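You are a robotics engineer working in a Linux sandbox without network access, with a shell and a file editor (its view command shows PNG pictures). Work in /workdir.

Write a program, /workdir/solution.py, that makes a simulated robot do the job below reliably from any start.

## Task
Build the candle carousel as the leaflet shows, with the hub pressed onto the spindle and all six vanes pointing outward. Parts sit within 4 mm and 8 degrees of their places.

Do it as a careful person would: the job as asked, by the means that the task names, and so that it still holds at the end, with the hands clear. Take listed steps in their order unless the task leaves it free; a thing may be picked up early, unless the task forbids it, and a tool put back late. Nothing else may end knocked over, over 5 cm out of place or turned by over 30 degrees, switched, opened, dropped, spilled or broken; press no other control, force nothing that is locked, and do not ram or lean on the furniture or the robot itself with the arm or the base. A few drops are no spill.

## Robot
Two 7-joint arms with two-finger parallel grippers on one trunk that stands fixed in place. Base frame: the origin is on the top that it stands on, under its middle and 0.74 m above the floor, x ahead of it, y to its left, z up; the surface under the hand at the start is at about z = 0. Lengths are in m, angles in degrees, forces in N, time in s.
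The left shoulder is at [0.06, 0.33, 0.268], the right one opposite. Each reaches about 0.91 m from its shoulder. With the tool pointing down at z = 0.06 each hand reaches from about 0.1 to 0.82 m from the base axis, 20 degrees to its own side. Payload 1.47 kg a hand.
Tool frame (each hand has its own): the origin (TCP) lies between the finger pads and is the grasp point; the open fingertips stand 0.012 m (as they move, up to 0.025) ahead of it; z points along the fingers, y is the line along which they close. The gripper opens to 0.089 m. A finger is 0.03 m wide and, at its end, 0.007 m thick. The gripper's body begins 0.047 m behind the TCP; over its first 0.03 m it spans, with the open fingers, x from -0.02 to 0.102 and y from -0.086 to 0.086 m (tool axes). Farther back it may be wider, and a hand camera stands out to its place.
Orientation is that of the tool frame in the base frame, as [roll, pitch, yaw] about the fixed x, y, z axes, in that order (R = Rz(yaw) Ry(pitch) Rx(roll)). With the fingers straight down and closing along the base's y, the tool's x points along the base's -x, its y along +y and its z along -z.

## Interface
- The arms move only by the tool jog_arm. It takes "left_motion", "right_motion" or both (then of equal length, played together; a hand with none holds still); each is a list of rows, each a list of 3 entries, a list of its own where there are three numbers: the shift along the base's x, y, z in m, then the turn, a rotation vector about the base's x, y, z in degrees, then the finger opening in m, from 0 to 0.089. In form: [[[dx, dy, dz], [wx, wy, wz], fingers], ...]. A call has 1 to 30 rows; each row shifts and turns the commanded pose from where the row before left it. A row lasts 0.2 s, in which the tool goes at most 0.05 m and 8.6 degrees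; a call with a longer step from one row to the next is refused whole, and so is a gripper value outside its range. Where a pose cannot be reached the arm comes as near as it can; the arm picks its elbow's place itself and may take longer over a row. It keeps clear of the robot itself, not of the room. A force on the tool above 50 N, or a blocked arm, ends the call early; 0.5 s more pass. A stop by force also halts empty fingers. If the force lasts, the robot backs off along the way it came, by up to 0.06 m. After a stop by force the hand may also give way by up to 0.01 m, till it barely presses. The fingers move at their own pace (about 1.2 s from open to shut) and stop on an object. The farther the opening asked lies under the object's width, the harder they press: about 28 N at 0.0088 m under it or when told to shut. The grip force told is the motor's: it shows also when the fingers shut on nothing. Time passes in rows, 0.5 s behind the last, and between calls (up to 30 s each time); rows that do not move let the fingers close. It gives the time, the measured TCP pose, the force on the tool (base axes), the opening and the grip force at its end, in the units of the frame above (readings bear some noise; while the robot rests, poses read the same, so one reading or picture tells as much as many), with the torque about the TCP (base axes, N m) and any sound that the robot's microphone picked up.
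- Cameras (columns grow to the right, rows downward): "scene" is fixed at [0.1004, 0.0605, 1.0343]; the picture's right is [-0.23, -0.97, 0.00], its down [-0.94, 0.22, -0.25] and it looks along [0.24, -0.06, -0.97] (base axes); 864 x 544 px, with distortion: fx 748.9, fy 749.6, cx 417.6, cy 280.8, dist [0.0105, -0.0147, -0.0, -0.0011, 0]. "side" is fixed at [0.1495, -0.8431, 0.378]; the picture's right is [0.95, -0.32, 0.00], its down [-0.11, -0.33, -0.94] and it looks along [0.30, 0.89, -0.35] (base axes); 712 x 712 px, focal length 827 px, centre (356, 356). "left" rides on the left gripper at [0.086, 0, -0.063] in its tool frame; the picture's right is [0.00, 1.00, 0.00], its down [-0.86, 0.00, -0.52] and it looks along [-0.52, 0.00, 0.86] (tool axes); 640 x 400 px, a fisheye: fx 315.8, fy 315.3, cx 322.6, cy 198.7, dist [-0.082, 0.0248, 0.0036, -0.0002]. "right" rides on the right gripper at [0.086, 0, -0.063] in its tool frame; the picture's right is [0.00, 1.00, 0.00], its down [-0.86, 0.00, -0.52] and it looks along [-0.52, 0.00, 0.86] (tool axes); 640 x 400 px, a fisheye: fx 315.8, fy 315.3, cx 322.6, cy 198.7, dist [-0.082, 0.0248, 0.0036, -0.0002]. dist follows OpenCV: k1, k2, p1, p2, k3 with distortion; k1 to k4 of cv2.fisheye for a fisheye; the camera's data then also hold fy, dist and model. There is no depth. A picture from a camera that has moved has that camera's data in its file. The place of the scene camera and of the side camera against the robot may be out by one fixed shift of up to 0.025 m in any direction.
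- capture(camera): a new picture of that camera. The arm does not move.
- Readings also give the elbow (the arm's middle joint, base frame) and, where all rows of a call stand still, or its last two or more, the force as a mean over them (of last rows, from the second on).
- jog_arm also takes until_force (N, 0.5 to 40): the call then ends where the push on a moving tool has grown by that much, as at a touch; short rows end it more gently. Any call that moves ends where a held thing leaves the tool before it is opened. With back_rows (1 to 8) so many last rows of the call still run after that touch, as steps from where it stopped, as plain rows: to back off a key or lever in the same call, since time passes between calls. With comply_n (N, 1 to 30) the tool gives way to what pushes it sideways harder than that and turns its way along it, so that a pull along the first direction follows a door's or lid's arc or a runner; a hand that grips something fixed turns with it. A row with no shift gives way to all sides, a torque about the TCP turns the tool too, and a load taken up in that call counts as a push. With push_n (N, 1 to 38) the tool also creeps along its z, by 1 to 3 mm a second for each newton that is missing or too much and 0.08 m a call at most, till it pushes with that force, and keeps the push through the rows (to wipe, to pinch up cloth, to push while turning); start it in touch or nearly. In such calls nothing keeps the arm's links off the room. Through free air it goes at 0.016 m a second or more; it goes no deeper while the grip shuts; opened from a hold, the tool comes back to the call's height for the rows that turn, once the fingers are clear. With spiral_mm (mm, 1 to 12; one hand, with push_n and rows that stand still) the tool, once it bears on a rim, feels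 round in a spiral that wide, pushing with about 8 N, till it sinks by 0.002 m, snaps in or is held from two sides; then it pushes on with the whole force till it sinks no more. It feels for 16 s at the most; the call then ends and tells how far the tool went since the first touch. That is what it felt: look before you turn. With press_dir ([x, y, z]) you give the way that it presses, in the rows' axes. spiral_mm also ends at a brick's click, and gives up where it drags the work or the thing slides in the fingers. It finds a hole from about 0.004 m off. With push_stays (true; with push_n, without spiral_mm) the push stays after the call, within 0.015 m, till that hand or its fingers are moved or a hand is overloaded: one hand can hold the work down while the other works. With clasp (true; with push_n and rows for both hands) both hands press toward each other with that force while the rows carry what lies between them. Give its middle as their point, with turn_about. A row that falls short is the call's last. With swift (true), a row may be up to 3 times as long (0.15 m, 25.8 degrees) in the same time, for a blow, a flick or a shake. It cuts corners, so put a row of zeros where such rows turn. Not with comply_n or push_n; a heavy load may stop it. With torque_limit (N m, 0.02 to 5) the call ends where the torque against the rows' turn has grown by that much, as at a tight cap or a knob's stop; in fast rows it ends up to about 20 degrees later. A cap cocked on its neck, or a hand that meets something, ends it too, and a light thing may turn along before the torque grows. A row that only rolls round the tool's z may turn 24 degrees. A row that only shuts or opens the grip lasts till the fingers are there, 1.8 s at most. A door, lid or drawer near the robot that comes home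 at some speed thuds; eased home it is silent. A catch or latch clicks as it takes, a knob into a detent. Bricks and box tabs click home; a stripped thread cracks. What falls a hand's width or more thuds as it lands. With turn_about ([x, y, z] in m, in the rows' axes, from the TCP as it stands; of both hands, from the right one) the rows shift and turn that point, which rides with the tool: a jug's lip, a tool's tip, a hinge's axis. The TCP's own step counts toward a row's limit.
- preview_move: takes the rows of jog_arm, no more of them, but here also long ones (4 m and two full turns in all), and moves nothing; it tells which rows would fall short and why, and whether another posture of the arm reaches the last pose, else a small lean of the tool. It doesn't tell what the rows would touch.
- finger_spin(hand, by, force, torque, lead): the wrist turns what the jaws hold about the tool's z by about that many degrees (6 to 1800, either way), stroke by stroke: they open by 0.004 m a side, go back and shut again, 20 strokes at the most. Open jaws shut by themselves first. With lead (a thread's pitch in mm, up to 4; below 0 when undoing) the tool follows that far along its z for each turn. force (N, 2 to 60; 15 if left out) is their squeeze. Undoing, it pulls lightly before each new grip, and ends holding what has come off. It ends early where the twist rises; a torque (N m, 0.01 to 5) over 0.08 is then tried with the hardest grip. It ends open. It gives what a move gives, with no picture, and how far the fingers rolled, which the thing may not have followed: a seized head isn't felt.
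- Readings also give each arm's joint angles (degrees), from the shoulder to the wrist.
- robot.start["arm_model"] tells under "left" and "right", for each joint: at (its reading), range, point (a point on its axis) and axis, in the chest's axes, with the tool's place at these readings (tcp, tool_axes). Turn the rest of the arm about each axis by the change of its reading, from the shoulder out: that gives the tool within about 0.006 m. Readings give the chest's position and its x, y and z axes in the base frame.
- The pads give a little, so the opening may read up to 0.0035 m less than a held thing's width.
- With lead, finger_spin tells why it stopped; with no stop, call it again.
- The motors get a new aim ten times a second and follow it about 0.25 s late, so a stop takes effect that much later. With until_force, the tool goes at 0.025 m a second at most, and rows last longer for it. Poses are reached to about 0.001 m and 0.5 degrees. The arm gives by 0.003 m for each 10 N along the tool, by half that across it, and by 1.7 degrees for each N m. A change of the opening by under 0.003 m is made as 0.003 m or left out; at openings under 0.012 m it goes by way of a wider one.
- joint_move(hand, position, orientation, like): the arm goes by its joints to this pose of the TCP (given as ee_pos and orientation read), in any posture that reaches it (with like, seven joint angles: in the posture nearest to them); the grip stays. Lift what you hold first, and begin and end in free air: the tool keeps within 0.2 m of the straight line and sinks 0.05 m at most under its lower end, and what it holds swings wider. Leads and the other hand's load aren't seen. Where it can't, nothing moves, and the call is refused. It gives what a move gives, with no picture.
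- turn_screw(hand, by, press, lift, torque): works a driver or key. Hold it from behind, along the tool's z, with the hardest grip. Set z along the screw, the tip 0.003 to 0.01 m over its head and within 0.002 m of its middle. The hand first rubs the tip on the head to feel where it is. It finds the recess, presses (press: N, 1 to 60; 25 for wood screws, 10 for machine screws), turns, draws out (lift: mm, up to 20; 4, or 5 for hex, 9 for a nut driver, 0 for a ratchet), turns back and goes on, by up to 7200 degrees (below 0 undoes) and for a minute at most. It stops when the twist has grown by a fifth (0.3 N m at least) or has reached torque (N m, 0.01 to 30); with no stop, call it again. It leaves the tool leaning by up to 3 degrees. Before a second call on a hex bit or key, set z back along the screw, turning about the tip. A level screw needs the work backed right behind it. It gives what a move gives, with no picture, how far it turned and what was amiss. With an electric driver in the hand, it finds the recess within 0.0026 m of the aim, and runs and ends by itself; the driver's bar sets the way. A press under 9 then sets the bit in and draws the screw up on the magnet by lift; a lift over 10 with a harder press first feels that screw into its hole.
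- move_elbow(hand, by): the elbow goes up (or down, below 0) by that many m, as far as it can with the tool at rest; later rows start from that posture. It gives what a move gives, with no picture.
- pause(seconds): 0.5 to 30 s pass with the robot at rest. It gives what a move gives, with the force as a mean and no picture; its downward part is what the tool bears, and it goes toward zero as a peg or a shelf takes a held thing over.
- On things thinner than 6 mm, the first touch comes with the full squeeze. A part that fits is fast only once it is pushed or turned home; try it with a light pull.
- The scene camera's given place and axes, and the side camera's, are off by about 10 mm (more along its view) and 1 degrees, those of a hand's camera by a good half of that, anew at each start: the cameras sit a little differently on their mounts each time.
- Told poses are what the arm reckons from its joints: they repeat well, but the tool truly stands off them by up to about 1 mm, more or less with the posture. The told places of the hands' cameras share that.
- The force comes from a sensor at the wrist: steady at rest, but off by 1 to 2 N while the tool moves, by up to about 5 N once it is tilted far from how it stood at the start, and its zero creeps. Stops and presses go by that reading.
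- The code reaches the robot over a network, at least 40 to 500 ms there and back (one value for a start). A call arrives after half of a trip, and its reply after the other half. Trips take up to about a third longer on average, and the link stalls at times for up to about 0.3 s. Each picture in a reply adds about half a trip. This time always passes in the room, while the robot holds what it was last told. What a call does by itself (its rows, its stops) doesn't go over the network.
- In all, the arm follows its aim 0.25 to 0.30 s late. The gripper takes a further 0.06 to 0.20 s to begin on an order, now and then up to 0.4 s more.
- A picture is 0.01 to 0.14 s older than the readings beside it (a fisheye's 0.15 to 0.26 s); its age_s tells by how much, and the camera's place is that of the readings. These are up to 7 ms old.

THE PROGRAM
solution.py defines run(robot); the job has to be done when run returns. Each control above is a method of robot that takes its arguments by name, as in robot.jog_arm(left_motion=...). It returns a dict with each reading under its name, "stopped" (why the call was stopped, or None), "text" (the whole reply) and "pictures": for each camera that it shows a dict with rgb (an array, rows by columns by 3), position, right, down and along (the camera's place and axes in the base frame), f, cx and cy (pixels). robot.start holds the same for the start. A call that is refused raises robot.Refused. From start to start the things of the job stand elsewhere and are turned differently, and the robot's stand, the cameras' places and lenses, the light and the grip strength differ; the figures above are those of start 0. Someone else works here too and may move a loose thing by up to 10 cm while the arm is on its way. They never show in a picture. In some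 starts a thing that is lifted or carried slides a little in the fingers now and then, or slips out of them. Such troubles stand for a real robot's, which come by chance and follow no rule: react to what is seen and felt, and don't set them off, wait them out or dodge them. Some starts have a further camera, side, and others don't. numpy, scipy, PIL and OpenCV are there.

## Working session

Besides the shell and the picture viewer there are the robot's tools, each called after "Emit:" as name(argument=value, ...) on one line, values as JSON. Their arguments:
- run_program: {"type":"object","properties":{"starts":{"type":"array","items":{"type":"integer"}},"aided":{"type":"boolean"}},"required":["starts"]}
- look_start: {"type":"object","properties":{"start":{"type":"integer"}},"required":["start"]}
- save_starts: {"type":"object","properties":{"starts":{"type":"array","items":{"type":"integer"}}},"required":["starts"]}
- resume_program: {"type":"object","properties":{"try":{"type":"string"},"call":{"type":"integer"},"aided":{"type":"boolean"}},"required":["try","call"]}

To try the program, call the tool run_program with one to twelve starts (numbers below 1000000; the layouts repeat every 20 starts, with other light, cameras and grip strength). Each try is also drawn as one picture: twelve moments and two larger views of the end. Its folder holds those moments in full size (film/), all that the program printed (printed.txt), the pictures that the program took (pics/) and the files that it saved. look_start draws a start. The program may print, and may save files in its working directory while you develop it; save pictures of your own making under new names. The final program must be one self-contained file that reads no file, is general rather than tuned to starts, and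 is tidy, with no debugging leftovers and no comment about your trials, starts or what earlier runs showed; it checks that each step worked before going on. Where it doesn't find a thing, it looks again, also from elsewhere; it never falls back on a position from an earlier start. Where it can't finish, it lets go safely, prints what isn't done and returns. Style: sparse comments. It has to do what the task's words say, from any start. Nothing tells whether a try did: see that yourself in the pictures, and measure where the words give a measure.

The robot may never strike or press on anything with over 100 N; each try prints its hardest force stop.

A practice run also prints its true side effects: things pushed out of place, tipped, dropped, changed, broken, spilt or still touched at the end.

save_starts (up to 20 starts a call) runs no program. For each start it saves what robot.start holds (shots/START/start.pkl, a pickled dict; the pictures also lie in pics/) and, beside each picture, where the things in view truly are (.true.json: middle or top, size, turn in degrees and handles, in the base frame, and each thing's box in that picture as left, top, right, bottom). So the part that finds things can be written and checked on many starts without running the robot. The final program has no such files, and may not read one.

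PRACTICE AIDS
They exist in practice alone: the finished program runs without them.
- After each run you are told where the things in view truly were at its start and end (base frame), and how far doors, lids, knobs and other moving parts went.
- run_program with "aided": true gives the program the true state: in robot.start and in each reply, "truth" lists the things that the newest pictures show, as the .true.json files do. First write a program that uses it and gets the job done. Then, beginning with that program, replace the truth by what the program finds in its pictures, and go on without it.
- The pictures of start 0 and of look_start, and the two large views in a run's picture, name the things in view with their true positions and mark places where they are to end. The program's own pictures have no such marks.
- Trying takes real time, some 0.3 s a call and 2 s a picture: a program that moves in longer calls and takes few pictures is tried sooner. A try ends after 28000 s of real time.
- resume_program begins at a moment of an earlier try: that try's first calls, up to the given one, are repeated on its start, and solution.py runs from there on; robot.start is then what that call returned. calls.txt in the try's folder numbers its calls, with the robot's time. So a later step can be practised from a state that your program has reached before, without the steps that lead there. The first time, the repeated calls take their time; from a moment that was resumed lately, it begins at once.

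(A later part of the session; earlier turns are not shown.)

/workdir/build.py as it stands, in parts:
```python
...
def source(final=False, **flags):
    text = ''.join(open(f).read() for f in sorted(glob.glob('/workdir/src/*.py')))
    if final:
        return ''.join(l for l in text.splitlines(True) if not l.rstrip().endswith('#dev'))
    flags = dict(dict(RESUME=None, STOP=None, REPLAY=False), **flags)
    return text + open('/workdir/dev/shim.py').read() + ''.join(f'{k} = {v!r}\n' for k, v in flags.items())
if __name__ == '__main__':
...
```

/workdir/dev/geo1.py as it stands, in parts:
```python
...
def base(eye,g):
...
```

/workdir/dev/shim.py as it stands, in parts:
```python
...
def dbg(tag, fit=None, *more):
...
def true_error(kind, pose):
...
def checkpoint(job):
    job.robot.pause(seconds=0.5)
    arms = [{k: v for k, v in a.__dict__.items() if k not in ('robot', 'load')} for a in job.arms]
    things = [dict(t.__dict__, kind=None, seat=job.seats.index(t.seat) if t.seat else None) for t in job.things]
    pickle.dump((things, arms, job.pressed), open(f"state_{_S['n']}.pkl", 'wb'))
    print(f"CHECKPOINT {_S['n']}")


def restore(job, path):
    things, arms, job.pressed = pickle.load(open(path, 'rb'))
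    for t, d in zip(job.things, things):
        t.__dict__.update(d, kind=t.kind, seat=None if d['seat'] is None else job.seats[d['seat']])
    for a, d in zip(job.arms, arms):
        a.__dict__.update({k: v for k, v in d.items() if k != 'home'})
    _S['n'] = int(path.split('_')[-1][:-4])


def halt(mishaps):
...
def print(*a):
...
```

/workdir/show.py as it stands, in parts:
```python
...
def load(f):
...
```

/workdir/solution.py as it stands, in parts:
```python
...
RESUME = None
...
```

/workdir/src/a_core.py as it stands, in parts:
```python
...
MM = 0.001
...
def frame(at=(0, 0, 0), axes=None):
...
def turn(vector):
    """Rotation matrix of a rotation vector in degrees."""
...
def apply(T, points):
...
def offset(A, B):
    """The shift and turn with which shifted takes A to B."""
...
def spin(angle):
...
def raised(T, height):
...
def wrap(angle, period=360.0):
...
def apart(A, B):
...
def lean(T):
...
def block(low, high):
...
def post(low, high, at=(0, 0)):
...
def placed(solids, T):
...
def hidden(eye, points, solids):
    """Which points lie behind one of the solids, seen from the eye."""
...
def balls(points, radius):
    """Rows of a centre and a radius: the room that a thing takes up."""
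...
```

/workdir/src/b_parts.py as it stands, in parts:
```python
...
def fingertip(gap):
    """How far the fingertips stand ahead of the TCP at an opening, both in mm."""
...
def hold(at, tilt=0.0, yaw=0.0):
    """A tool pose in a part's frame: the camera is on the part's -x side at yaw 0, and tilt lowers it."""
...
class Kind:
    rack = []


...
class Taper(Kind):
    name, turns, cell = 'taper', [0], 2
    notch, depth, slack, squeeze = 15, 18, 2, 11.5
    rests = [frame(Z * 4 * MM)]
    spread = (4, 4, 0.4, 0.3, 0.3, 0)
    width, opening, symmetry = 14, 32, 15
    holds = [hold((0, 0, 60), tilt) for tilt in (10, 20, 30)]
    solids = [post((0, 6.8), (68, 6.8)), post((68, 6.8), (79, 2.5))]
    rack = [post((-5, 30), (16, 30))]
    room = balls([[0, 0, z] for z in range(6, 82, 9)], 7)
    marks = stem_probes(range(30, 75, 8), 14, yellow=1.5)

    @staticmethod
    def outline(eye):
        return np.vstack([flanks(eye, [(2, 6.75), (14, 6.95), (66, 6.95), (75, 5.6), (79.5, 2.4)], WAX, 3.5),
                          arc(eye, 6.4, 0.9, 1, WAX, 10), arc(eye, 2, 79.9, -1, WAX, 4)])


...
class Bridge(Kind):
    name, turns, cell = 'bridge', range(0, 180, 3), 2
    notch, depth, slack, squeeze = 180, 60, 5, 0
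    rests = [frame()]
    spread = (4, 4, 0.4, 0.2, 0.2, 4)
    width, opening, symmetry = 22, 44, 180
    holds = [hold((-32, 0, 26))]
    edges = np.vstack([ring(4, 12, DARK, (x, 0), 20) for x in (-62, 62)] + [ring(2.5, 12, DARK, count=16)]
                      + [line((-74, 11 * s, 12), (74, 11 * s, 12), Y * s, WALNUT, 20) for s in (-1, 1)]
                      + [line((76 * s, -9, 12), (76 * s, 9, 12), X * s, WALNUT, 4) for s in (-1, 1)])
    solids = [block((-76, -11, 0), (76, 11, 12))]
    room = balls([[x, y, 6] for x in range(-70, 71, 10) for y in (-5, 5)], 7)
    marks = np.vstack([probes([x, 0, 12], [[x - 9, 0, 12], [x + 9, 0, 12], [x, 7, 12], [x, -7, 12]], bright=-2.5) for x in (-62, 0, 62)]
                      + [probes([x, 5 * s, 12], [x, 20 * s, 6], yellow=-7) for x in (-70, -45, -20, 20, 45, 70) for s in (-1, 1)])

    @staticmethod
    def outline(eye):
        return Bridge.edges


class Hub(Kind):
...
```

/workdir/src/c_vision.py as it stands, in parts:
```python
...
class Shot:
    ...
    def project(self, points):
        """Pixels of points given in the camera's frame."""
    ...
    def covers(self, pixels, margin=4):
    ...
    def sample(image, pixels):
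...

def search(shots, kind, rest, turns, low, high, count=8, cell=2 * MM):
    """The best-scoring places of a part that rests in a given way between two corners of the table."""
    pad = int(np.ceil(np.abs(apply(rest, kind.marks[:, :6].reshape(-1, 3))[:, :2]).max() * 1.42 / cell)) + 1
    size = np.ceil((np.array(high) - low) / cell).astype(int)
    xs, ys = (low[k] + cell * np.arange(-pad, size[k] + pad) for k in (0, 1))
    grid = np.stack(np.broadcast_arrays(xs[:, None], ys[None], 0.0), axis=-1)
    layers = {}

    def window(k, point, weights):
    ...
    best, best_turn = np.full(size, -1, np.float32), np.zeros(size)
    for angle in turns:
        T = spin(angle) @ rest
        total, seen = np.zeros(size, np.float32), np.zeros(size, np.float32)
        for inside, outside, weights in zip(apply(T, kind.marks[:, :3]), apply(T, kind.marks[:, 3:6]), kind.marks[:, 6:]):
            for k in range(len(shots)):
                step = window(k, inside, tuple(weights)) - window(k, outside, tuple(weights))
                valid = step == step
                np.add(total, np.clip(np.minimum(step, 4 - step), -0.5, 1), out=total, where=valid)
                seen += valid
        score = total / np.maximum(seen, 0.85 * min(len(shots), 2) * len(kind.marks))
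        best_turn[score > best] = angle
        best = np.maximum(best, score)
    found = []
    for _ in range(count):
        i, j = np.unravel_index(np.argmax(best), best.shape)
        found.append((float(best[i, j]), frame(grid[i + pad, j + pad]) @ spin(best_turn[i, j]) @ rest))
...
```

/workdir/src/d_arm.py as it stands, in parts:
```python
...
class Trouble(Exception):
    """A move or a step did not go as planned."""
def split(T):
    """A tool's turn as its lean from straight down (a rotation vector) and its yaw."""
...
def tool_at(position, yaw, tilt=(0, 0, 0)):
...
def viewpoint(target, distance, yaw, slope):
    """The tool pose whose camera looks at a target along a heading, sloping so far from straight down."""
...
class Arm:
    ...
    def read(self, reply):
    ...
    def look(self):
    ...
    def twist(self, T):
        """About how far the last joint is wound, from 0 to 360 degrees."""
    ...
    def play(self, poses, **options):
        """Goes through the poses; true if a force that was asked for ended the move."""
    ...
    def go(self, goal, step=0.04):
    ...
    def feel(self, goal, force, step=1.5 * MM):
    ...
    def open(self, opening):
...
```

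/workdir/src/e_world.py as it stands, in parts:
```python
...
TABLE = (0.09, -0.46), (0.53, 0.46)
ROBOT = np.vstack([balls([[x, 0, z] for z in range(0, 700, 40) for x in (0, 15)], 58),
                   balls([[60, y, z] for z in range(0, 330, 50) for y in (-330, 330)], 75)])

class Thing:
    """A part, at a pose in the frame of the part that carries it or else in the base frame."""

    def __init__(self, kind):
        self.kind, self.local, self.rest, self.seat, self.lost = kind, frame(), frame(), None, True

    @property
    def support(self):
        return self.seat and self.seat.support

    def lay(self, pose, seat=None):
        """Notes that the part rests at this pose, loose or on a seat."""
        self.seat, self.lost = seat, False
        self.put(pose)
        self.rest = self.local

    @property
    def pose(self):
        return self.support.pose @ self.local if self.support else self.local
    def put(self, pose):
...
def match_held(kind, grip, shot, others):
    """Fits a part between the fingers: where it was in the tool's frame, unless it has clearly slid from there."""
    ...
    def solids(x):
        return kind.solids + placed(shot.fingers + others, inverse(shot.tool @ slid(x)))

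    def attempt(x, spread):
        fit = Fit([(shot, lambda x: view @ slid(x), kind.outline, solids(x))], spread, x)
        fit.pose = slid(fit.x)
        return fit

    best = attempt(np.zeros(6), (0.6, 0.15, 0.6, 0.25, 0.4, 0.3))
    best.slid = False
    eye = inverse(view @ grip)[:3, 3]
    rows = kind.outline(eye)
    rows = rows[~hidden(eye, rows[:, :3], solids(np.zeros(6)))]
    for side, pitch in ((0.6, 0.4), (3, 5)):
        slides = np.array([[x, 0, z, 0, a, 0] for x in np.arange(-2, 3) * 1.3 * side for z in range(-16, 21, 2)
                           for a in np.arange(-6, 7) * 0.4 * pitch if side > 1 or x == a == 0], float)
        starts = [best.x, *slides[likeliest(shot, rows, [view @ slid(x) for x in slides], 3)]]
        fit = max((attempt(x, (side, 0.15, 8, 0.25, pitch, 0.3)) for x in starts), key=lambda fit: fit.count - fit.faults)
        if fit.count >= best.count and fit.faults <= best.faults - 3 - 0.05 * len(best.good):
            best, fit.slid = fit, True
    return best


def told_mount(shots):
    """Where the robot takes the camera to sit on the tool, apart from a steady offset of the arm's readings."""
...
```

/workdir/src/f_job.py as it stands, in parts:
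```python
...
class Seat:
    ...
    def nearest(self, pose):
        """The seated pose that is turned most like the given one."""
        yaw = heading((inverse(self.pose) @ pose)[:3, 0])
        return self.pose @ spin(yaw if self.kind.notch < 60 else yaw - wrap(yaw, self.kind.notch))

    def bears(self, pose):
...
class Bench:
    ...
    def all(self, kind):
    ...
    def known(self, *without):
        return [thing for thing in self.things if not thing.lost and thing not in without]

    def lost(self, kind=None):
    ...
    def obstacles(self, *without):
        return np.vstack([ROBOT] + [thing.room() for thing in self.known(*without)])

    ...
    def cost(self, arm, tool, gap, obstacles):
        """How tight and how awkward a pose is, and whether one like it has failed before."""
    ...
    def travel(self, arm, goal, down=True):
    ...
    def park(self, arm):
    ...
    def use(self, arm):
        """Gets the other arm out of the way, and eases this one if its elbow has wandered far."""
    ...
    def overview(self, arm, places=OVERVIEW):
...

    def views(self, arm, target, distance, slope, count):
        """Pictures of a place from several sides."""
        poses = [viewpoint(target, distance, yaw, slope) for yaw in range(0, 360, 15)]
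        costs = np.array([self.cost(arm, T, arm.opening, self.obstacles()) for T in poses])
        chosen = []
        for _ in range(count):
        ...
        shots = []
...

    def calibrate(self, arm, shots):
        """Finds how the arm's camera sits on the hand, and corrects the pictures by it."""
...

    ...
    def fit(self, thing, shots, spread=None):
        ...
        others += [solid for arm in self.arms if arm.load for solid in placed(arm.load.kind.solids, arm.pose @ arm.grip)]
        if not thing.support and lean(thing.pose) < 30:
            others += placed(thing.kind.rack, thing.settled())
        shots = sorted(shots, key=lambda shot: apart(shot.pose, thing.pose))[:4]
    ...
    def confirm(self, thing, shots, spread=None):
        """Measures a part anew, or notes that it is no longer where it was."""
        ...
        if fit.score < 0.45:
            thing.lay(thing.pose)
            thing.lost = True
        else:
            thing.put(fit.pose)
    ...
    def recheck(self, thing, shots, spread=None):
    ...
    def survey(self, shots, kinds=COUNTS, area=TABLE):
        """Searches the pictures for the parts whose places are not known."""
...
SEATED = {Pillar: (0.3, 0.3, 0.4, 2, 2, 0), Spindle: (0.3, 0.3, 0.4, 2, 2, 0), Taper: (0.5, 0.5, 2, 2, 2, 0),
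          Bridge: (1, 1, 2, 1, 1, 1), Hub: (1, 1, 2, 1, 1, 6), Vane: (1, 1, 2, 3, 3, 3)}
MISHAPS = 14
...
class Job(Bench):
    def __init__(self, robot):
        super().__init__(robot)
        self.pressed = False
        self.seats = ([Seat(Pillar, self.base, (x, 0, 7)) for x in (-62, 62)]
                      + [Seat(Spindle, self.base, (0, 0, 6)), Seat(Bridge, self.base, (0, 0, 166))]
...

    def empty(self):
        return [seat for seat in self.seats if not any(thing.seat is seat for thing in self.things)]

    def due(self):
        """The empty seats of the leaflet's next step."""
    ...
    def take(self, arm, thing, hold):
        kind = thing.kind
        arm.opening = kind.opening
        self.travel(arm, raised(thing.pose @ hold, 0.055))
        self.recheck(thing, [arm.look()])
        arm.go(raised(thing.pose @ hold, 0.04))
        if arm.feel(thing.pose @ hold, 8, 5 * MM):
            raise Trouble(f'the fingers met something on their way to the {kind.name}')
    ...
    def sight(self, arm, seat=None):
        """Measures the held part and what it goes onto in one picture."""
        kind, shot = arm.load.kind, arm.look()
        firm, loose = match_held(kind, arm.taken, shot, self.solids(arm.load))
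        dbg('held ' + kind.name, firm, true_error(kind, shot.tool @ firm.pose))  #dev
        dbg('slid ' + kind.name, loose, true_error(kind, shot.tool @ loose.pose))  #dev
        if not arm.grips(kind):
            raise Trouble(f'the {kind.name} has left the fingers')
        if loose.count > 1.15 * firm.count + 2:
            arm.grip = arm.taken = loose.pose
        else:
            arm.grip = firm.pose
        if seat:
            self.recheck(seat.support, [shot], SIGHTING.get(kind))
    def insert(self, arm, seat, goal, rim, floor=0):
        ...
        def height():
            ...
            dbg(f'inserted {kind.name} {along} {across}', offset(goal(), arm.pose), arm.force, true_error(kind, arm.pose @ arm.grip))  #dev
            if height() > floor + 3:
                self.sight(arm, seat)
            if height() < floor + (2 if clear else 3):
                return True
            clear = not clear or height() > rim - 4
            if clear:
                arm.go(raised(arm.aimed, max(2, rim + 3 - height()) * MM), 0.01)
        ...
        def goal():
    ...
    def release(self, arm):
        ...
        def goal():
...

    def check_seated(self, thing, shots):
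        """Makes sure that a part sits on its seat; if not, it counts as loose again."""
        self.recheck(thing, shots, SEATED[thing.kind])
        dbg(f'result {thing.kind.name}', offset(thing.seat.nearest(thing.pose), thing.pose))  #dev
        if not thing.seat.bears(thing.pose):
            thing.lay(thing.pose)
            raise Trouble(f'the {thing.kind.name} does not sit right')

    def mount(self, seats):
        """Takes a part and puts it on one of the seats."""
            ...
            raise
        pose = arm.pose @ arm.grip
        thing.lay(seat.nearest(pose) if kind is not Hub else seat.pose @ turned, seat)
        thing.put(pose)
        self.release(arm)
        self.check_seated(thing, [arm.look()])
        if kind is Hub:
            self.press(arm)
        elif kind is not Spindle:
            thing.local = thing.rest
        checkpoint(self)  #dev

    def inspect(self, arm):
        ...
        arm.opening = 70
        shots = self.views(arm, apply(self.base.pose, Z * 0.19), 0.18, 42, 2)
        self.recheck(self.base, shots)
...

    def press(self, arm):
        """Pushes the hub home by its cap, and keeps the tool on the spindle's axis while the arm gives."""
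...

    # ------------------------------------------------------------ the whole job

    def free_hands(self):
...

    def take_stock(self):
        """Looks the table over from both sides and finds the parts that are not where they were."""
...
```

View /workdir/start0/pics/000_side.png

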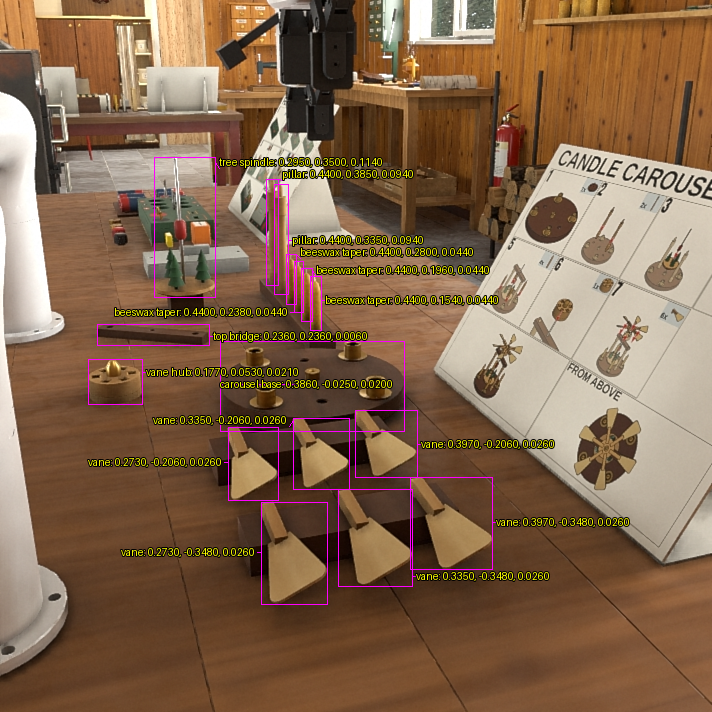

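```bash
cd /workdir && cp -r src dev/src_015 && python3 - <<'EOF'
def edit(p, *pairs):
    s=open(p).read()
    for a,b in pairs:
        assert s.count(a)==1,(p,a,s.count(a))
        s=s.replace(a,b)
    open(p,'w').write(s)
def between(p,a,b,new):
    s=open(p).read(); i=s.index(a); j=s.index(b,i) if b else len(s); open(p,'w').write(s[:i]+new+s[j:])

edit('src/b_parts.py',
 ("    rack = []\n","    rack, plugs = [], []\n"),
 ("notch, depth, slack, squeeze = 15, 18, 2, 11.5","notch, depth, slack, squeeze = 15, 18, 2, 9"),
 ("hold((0, 0, 60), tilt) for tilt in (10, 20, 30)","hold((0, 0, 67), tilt) for tilt in (10, 20, 30)"),
 ("    solids = [block((-76, -11, 0), (76, 11, 12))]\n","    solids = [block((-76, -11, 0), (76, 11, 12))]\n    plugs = [post((9, 5.5), (14, 5.5), (x, 0)) for x in (-62, 0, 62)]\n"))

edit('src/c_vision.py',
 ("def search(shots,", '''def resemblance(shots, kind, poses):
    """How well the pictures show a part at each of many poses."""
    points = np.array([apply(T, kind.marks[:, :6].reshape(-1, 3)) for T in poses])
    total, seen = 0, 0
    for shot in shots:
        pixels = shot.project(apply(shot.view, points))
        tones = shot.sample(shot.tones, pixels)
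        step = np.sum((tones[:, ::2] - tones[:, 1::2]) * kind.marks[:, 6:], axis=2)
        shown = shot.covers(pixels) & ~hidden(shot.pose[:3, 3], points.reshape(-1, 3), shot.fingers).reshape(len(poses), -1)
        valid = shown[:, ::2] & shown[:, 1::2]
        total, seen = total + np.sum(agreement(step) * valid, axis=1), seen + valid.sum(axis=1)
    return total / np.maximum(seen, 0.85 * min(len(shots), 2) * len(kind.marks))


def search(shots,'''),
 ("np.clip(np.minimum(step, 4 - step), -0.5, 1), out=total","agreement(step), out=total"),
 ("def resemblance(", '''def agreement(step):
    return np.clip(np.minimum(step, 4 - step), -0.5, 1)


def resemblance('''))

edit('src/e_world.py',
 ("""ROBOT = np.vstack([balls([[x, 0, z] for z in range(0, 700, 40) for x in (0, 15)], 58),
                   balls([[60, y, z] for z in range(0, 330, 50) for y in (-330, 330)], 75)])""",
  """# The trunk, the arms' columns and the far side of the table, where the leaflet stands.
KEEP_OUT = np.vstack([balls([[x, 0, z] for z in range(0, 700, 40) for x in (0, 15)], 58),
                      balls([[60, y, z] for z in range(0, 330, 50) for y in (-330, 330)], 75),
                      balls([[585 + z / 2, y, z] for z in range(0, 250, 40) for y in range(-200, 201, 40)], 45)])"""),
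 ("    for side, pitch in ((0.6, 0.4), (3, 5)):","    for side, pitch, share in ((0.6, 0.4, 0.02), (3, 5, 0.09)):"),
 ("best.faults - 3 - 0.05 * len(best.good)","best.faults - 2.5 - share * len(best.good)"),
 ("    best.slid = False\n",""),
 ("            best, fit.slid = fit, True\n","            best = fit\n"),
 ("    return best\n\n\ndef told_mount","    best.slid = best is not firm\n    return best\n\n\ndef told_mount"),
 ("    best = attempt(np.zeros(6), (0.6","    best = firm = attempt(np.zeros(6), (0.6"),
 ("    def lay(self, pose, seat=None):","""    @property
    def known(self):
        return not self.lost and (not self.support or self.support.known)

    def lay(self, pose, seat=None):"""),
 ("    @property\n    def pose(self):\n        return self.support.pose @ self.local","""    def lose(self):
        self.lay(self.pose)
        self.lost = True

    @property
    def pose(self):
        return self.support.pose @ self.local"""))

p='src/f_job.py'
edit(p,
 ("yaw if self.kind.notch < 60 else","yaw if self.kind.notch < 180 else"),
 ("if not thing.lost and thing not in without]","if thing.known and thing not in without]"),
 ("np.vstack([ROBOT] +","np.vstack([KEEP_OUT] +"),
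 ("""        if not thing.support and lean(thing.pose) < 30:
""","""        if thing.seat:
            others += placed(thing.kind.plugs, thing.pose)
        elif lean(thing.pose) < 30:
"""),
 ("""            thing.lay(thing.pose)
            thing.lost = True
""","""            thing.lose()
"""),
 ("        self.pressed = False\n","        self.presses, self.snapped = 0, False\n"),
 ("""    def empty(self):
        return [seat for seat in self.seats if not any(thing.seat is seat for thing in self.things)]
""","""    def occupant(self, seat):
        return next((thing for thing in self.things if thing.seat is seat), None)

    def empty(self):
        return [seat for seat in self.seats if not self.occupant(seat)]

    def locked(self, thing):
        \"\"\"Whether a part that was put on later holds this one in its place.\"\"\"
        cover = {Pillar: Bridge, Spindle: Bridge, Bridge: Hub}.get(thing.kind)
        return bool(self.all(cover)[0].seat) if cover else thing is self.hub and self.snapped
"""),
 ("""        arm.opening = kind.opening
        self.travel(arm, raised(thing.pose @ hold, 0.055))
        self.recheck(thing, [arm.look()])
        arm.go(raised(thing.pose @ hold, 0.04))
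""","""        arm.opening, over = kind.opening, raised(thing.pose @ hold, 0.055)
        # A first look from one side gives the depth that the look along the fingers cannot.
        obstacles, before = self.obstacles(thing), arm.twist(arm.pose)
        self.travel(arm, min((frame(over[:3, 3], turn(Z * a) @ over[:3, :3]) for a in (-55, 55, -30, 30)),
                             key=lambda T: self.cost(arm, T, kind.opening, obstacles) + 300 * (abs(arm.twist(T) - arm.twist(over)) > 90)
                             + abs(arm.twist(T) - before) / 1000 - abs(arm.twist(T) - arm.twist(over)) / 50))
        first = arm.look()
        self.recheck(thing, [first])
        arm.go(raised(thing.pose @ hold, 0.04))
"""),
 ("""        self.recheck(thing, [arm.look()])
        if apart(arm.pose""","""        self.recheck(thing, [first, arm.look()])
        if apart(arm.pose"""),
 ("""        firm, loose = match_held(kind, arm.taken, shot, self.solids(arm.load))
        dbg('held ' + kind.name, firm, true_error(kind, shot.tool @ firm.pose))  #dev
        dbg('slid ' + kind.name, loose, true_error(kind, shot.tool @ loose.pose))  #dev
""","""        fit = match_held(kind, arm.taken, shot, self.solids(arm.load))
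        dbg(('slid ' if fit.slid else 'held ') + kind.name, fit, true_error(kind, shot.tool @ fit.pose))  #dev
"""),
 ("""        if loose.count > 1.15 * firm.count + 2:
            arm.grip = arm.taken = loose.pose
        else:
            arm.grip = firm.pose
""","""        arm.grip = fit.pose
        if fit.slid:
            arm.taken = fit.pose
"""),
 ("""            if height() > floor + 3:
                self.sight(arm, seat)
            if height() < floor + (2 if clear else 3):
                return True
            clear = not clear or height() > rim - 4
""","""            if height() > floor + 3 or kind is Taper:
                self.sight(arm, seat)
            straight = np.linalg.norm(offset(goal(), arm.pose)[3:]) < 6
            if straight and height() < floor + (2 if clear else 3):
                return True
            clear = not clear or not straight or height() > rim - 4
"""),
 ("""        \"\"\"Makes sure that a part sits on its seat; if not, it counts as loose again.\"\"\"
        self.recheck(thing, shots, SEATED[thing.kind])
        dbg(f'result {thing.kind.name}', offset(thing.seat.nearest(thing.pose), thing.pose))  #dev
        if not thing.seat.bears(thing.pose):
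            thing.lay(thing.pose)
            raise Trouble(f'the {thing.kind.name} does not sit right')
""","""        if not self.sits(thing, shots):
            raise Trouble(f'the {thing.kind.name} does not seem to sit right')
"""),
 ("    def check_seated(self, thing, shots):","""    def sits(self, thing, shots):
        fit = self.fit(thing, shots, SEATED[thing.kind])
        dbg(f'seated {thing.kind.name}', fit, offset(thing.seat.nearest(fit.pose), fit.pose), true_error(thing.kind, fit.pose))  #dev
        if fit.score < 0.55 or not thing.seat.bears(fit.pose):
            return False
        if thing.kind in (Pillar, Spindle, Hub):
            thing.put(fit.pose)
        return True

    def check_seated(self, thing, shots):"""),
 ("""        pose = arm.pose @ arm.grip
        thing.lay(seat.nearest(pose) if kind is not Hub else seat.pose @ turned, seat)
        thing.put(pose)
        self.release(arm)
        self.check_seated(thing, [arm.look()])
        if kind is Hub:
            self.press(arm)
        elif kind is not Spindle:
            thing.local = thing.rest
        checkpoint(self)  #dev
""","""        pose = arm.pose @ arm.grip
        thing.lay(seat.nearest(pose), seat)
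        if kind is Hub:
            thing.put(pose)
            self.snapped = 'snap' in arm.heard
        self.release(arm)
        self.check_seated(thing, [arm.look()])
"""))

between(p,"    def press(self, arm):","    # ------------------------------------------------------------ the whole job",'''    def press(self):
        """Pushes the hub home by its cap, and keeps the tool on the spindle's axis while the arm gives."""
        def tool(yaw):
            return tool_at(apply(self.hub.pose, Z * (Hub.top + fingertip(17) + 2) * MM), yaw)

        obstacles = self.obstacles(self.hub, self.spindle)
        arm, yaw = min(((arm, split(arm.pose)[1] + a) for arm in self.arms for a in range(0, 360, 30)),
                       key=lambda way: self.cost(way[0], tool(way[1]), 36, obstacles) + np.linalg.norm(offset(way[0].pose, tool(way[1]))) / 200)
        self.use(arm)
        arm.opening, arm.heard = 36, ''
        self.travel(arm, raised(tool(yaw), 0.025))
        self.check_seated(self.hub, [arm.look()])
        arm.feel(tool(yaw), 4, 3 * MM)
        arm.open(0)
        start, axis = arm.aimed, arm.pose[:3, 3]
        self.presses += 1
        for _ in range(22):
            self.snapped = 'snap' in arm.heard
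            if self.snapped or arm.force[2] > 42:
                break
            arm.play([frame((axis - arm.pose[:3, 3]) * [1, 1, 0] - Z * 2 * MM) @ arm.aimed])
            dbg('press', true_error(Hub, self.hub.pose))  #dev
        arm.go(start, 4 * MM)
        arm.open(36)
        arm.go(raised(arm.aimed, 0.035), 0.015)
        self.check_seated(self.hub, [arm.look()])
        self.hub.rest = self.hub.local

''')

between(p,"    def take_stock(self):",None,'''    def review(self):
        """Looks at the carousel from all round and notes which seats hold their parts."""
        shots = []
        for arm in sorted(self.arms, key=lambda arm: apart(arm.pose, arm.home), reverse=True):
            self.use(arm)
            arm.opening = 89
            shots += self.views(arm, apply(self.base.pose, Z * 0.13), 0.29, 42, [70 * arm.sign, 170 * arm.sign])
        self.recheck(self.base, shots)
        for seat in self.seats:
            if seat.kind is Hub and (self.hub.seat or self.hub.lost):
                self.find_wheel(seat, shots)
            thing = self.occupant(seat) or next(iter(self.lost(seat.kind)), None)
            if thing and not self.locked(thing) and (seat.support is self.base or seat.support.seat):
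                if not thing.seat:
                    thing.lay(seat.pose, seat)
                if not self.sits(thing, shots):
                    thing.lose()

    def find_wheel(self, seat, shots):
        """Finds how far the hub has turned, and leaves open which of its sockets hold the vanes."""
        if self.hub.lost:
            self.hub.lay(seat.pose, seat)
        poses = [self.hub.pose @ spin(a) for a in range(-30, 30, 2)]
        scores = resemblance(shots, Hub, poses)
        for socket in self.seats[-6:]:
            scores += np.maximum(resemblance(shots, Vane, [T @ socket.place for T in poses]) - 0.3, 0)
            if self.occupant(socket):
                self.occupant(socket).lose()
        dbg('wheel', np.argmax(scores) * 2 - 30, scores)  #dev
        self.hub.lay(poses[np.argmax(scores)], seat)

    def take_stock(self):
        """Looks the table over from both sides and finds the parts that are not where they were."""
        shots = []
        for arm in sorted(self.arms, key=lambda arm: apart(arm.pose, arm.home), reverse=True):
            seen = self.overview(arm)
            if not arm.calibrated:
                self.calibrate(arm, seen)
            shots += seen
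        for thing in self.known():
            if not thing.seat:
                self.confirm(thing, shots)
        self.survey(shots)
        if self.base.known and (self.lost() or len(self.empty()) < len(self.seats)):
            self.review()
        if self.lost():
            raise Trouble(f'a {self.lost()[0].kind.name} is not in sight')

    def step(self):
        """Does what is next; true once the carousel is seen to be whole."""
        if self.hub.seat and not self.snapped and self.presses < 3:
            self.press()
        elif self.due():
            self.mount(self.due())
        else:
            self.review()
            if self.lost():
                raise Trouble(f'a {self.lost()[0].kind.name} is not on its seat')
            return True
        checkpoint(self)  #dev
        return False

    def build(self):
        unsure = True
        unsure = not RESUME  #dev
        for mishaps in range(MISHAPS):
            try:
                if unsure:
                    self.free_hands()
                    self.take_stock()
                    checkpoint(self)  #dev
                while not self.step():
                    pass
                return True
            except (Trouble, self.robot.Refused) as trouble:
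                print(f'Setback: {trouble}')
                unsure = True
                halt(mishaps + 1)  #dev
        return False

    def withdraw(self):
        """Puts down what the hands hold and takes them clear, as far as that can be done."""
        for action in (self.free_hands, self.free_hands, *(lambda arm=arm: self.park(arm) for arm in self.arms)):
            try:
                action()
            except (Trouble, self.robot.Refused) as trouble:
                print(f'Setback: {trouble}')


def run(robot):
    job = Job(robot)
    RESUME and restore(job, RESUME)  #dev
    whole = job.build()
    job.withdraw()
    undone = [f'a {seat.kind.name} is not in its place' for seat in job.empty()]
    undone += ['the hub was not heard to snap home'] * (not job.snapped) + ['the last check was not passed'] * (not whole)
    print('Not done: ' + '; '.join(undone) if undone else 'The carousel is built.')
''')

between(p,"    def views(self, arm, target","    def calibrate(",'''    def views(self, arm, target, distance, slope, headings):
        """Pictures of a place, each taken along a heading or as near to it as is easy."""
        obstacles, chosen, shots = self.obstacles(), [], []
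        poses = {yaw: viewpoint(target, distance, yaw, slope) for yaw in range(0, 360, 15)}
        costs = {yaw: self.cost(arm, T, arm.opening, obstacles) for yaw, T in poses.items()}
        for wish in headings:
            chosen.append(min(costs, key=lambda yaw: costs[yaw] + (wish is not None and (wrap(yaw - wish) / 60) ** 2)
                              + sum(2 * np.cos(np.radians(yaw - other)) ** 2 for other in chosen)))
        for T in sorted((poses[yaw] for yaw in chosen), key=arm.twist, reverse=arm.twist(arm.pose) > 180):
            try:
                self.travel(arm, T)
            except Trouble:
                self.failures.append((arm, T))
                raise
            shots.append(arm.look())
        return shots

''')
edit(p,("0.18, 42, 2)","0.18, 42, [None, None])"))
edit('dev/shim.py',("pickle.dump((things, arms, job.pressed)","pickle.dump((things, arms, (job.presses, job.snapped))"),
 ("    things, arms, job.pressed = pickle.load(open(path, 'rb'))\n","    things, arms, more = pickle.load(open(path, 'rb'))\n    job.presses, job.snapped = more or (0, False)\n"))
EOF
cat dev/plan.py
```

```text
"""Dry run of the plan on true layouts: costs, clearances and strains."""
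from kit import *
import json
g=env(True); globals().update({k:v for k,v in g.items() if k not in('print','__name__')})
def layout(n):
    class R: start=pickle.load(open(f'/workdir/shots/{n}/start.pkl','rb'))
    job=Job(R); ts=json.load(open(glob.glob(f'/workdir/shots/{n}/pics/*scene.true.json')[0]))
    ts=ts if isinstance(ts,list) else ts['things']
    t=lambda name:[x for x in ts if x['name']==name][0]
    for K in (Base,Bridge,Hub):
        x=t(NAMES[K.name]); job.lost(K)[0].lay(frame([*x['centre'][:2],0])@spin(x['yaw']))
    for K,ps in ((Pillar,[(.44,.335),(.44,.385)]),(Taper,[(.44,y) for y in (.154,.196,.238,.28)]),(Spindle,[(.295,.35)]),(Vane,[(x,y) for x in (.273,.335,.397) for y in (-.1605,-.3025)])):
        for p in ps: job.lost(K)[0].lay(frame([*p,0])@spin(-90)@K.rests[0])
    for a in job.arms: a.reading=a.aim=a.home; a.reaches=lambda keys: True
    job.use=lambda arm: None
    return job
if __name__=='__main__':
  for n in map(int,sys.argv[1:]):
    job=layout(n); out=[]
    while job.due():
        nf=len(job.failures); thing,seat,arm,h,turned=job.plan(job.due()); ob=job.obstacles(thing); ob2=job.obstacles(thing,seat.support) if seat.kind is Vane else ob; bx=hand_boxes(seat.kind.opening)
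        A=thing.pose@h; B=seat.pose@turned@h
        c=[min(clearance(raised(T,z),bx,o) for z in np.arange(0,.25,.01))/MM for T,o in ((A,ob),(B,ob2))]
        out.append(f"{seat.kind.name[0]}{arm.side[0].upper()}{np.linalg.norm(split(A)[0]):.0f}:{c[0]:.0f}/{c[1]:.0f}"+(f"!{max(arm.strain(A),arm.strain(B)):.1f}" if max(arm.strain(A),arm.strain(B))>0.7 else '')+'X'*(len(job.failures)-nf))
        thing.lay(seat.pose@turned,seat)
        for a in job.arms: a.reading=a.aim=raised(B,.055) if a is arm else a.home
    print(n,' '.join(out))
```

```bash
cd /workdir && cat > dev/ed.py <<'EOF'
def edit(p, *pairs):
    p='/workdir/'+p; s=open(p).read()
    for a,b in pairs:
        assert s.count(a)==1,(p,a,s.count(a))
        s=s.replace(a,b)
    open(p,'w').write(s)
def between(p,a,b,new):
    p='/workdir/'+p; s=open(p).read(); i=s.index(a); j=s.index(b,i) if b else len(s); open(p,'w').write(s[:i]+new+s[j:])
EOF
cd dev && python3 - <<'EOF'
from ed import *
p='src/f_job.py'
between(p,"    def views(self, arm, target","    def calibrate(",'''    def views(self, arm, target, distance, slope, headings):
        """Pictures of a place, each taken along a heading or as near to it as is easy."""
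        obstacles, poses, shots = self.obstacles(), [], []
        for yaw in headings:
            ways = [(a, viewpoint(target, distance, yaw * arm.sign + a, slope)) for a in range(-60, 61, 15)]
            poses.append(min(ways, key=lambda way: self.cost(arm, way[1], arm.opening, obstacles) + (way[0] / 50) ** 2)[1])
        for T in sorted(poses, key=arm.twist, reverse=arm.twist(arm.pose) > 180):
            try:
                self.travel(arm, T)
            except Trouble:
                self.failures.append((arm, T))
                raise
            shots.append(arm.look())
        return shots

''')
edit(p,("0.18, 42, [None, None])","0.18, 42, (100, 190))"),("[70 * arm.sign, 170 * arm.sign])","(45, 225))"),
("""        obstacles, before = self.obstacles(thing), arm.twist(arm.pose)
        self.travel(arm, min((frame(over[:3, 3], turn(Z * a) @ over[:3, :3]) for a in (-55, 55, -30, 30)),
                             key=lambda T: self.cost(arm, T, kind.opening, obstacles) + 300 * (abs(arm.twist(T) - arm.twist(over)) > 90)
                             + abs(arm.twist(T) - before) / 1000 - abs(arm.twist(T) - arm.twist(over)) / 50))
""","""        obstacles = self.obstacles(thing)
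        sides = [(a, frame(over[:3, 3], turn(Z * a) @ over[:3, :3])) for a in range(-56, 57, 14) if 0 < arm.twist(over) + arm.sign * a < 360]
        self.travel(arm, min(sides, key=lambda side: self.cost(arm, side[1], kind.opening, obstacles) - abs(side[0]) / 50)[1])
"""))
EOF
python3 plan.py 0 1 3 6 13 17 18 && cd .. && python3 build.py STOP=4
```

```text
0 pL0:17/101 pL0:58/87 sL0:84/36 bR0:71/6 tR10:11/12 tL10:11/12 tL10:11/12 tL10:88/12 hL0:25/-4 vR22:7/23 vR12:12/21!0.8 vR2:12/7 vR2:27/7!0.7 vR2:27/7 vR22:76/5!1.0
1 pL0:17/101 pL0:75/52 sL0:84/31 bR0:26/6 tL10:11/12 tL10:11/12 tL10:11/12 tL10:36/12 hR0:30/-4 vR22:10/23 vL12:16/21!0.9 vR12:18/21 vR2:27/7 vR2:75/7 vR22:76/5!1.0
3 pL0:17/101 pL0:75/52 sL0:77/36 bR0:28/6 tL10:11/12 tL10:11/12 tL10:11/12 tL10:44/12 hL0:9/-4 vR22:25/23 vL12:22/21!0.9 vR2:13/7 vR2:27/23 vR2:75/7 vR22:76/5!1.0
6 pL0:17/101 pL0:58/87 sL0:84/36 bR0:61/6 tL10:11/12 tL10:11/12 tL10:11/12 tL10:96/12 hL0:10/-4 vR22:16/23 vL22:18/23!0.9 vR12:19/21 vR2:27/7 vR2:75/7 vR22:76/5!1.0
13 pL0:17/101 pL0:75/52 sL0:78/38 bR0:47/6 tL10:11/12 tL10:11/12 tL10:11/12 tL10:44/12 hL0:28/-4 vR22:9/23 vR12:16/21!0.8 vR2:27/7 vR2:75/7!0.7 vL22:35/5!0.9 vR22:76/5!1.0
17 pL0:17/101 pL0:56/28 sL0:78/38 bR0:48/6 tR10:11/12 tL10:11/12 tL10:11/12 tL10:88/12 hL0:16/-4 vR12:12/21 vR2:13/23!0.7 vR2:15/7 vR2:27/7!0.7 vR2:75/7 vR22:76/5!1.0
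18 pL0:17/101 pL0:62/55 sL0:78/36 bR0:18/6 tL10:11/12 tL10:11/12 tL10:11/12 tL10:84/12 hR0:33/-4 vR22:15/23 vL12:15/21!0.9 vR2:12/7 vR2:27/23 vR2:75/7 vR22:76/5!1.0
1596 lines
```

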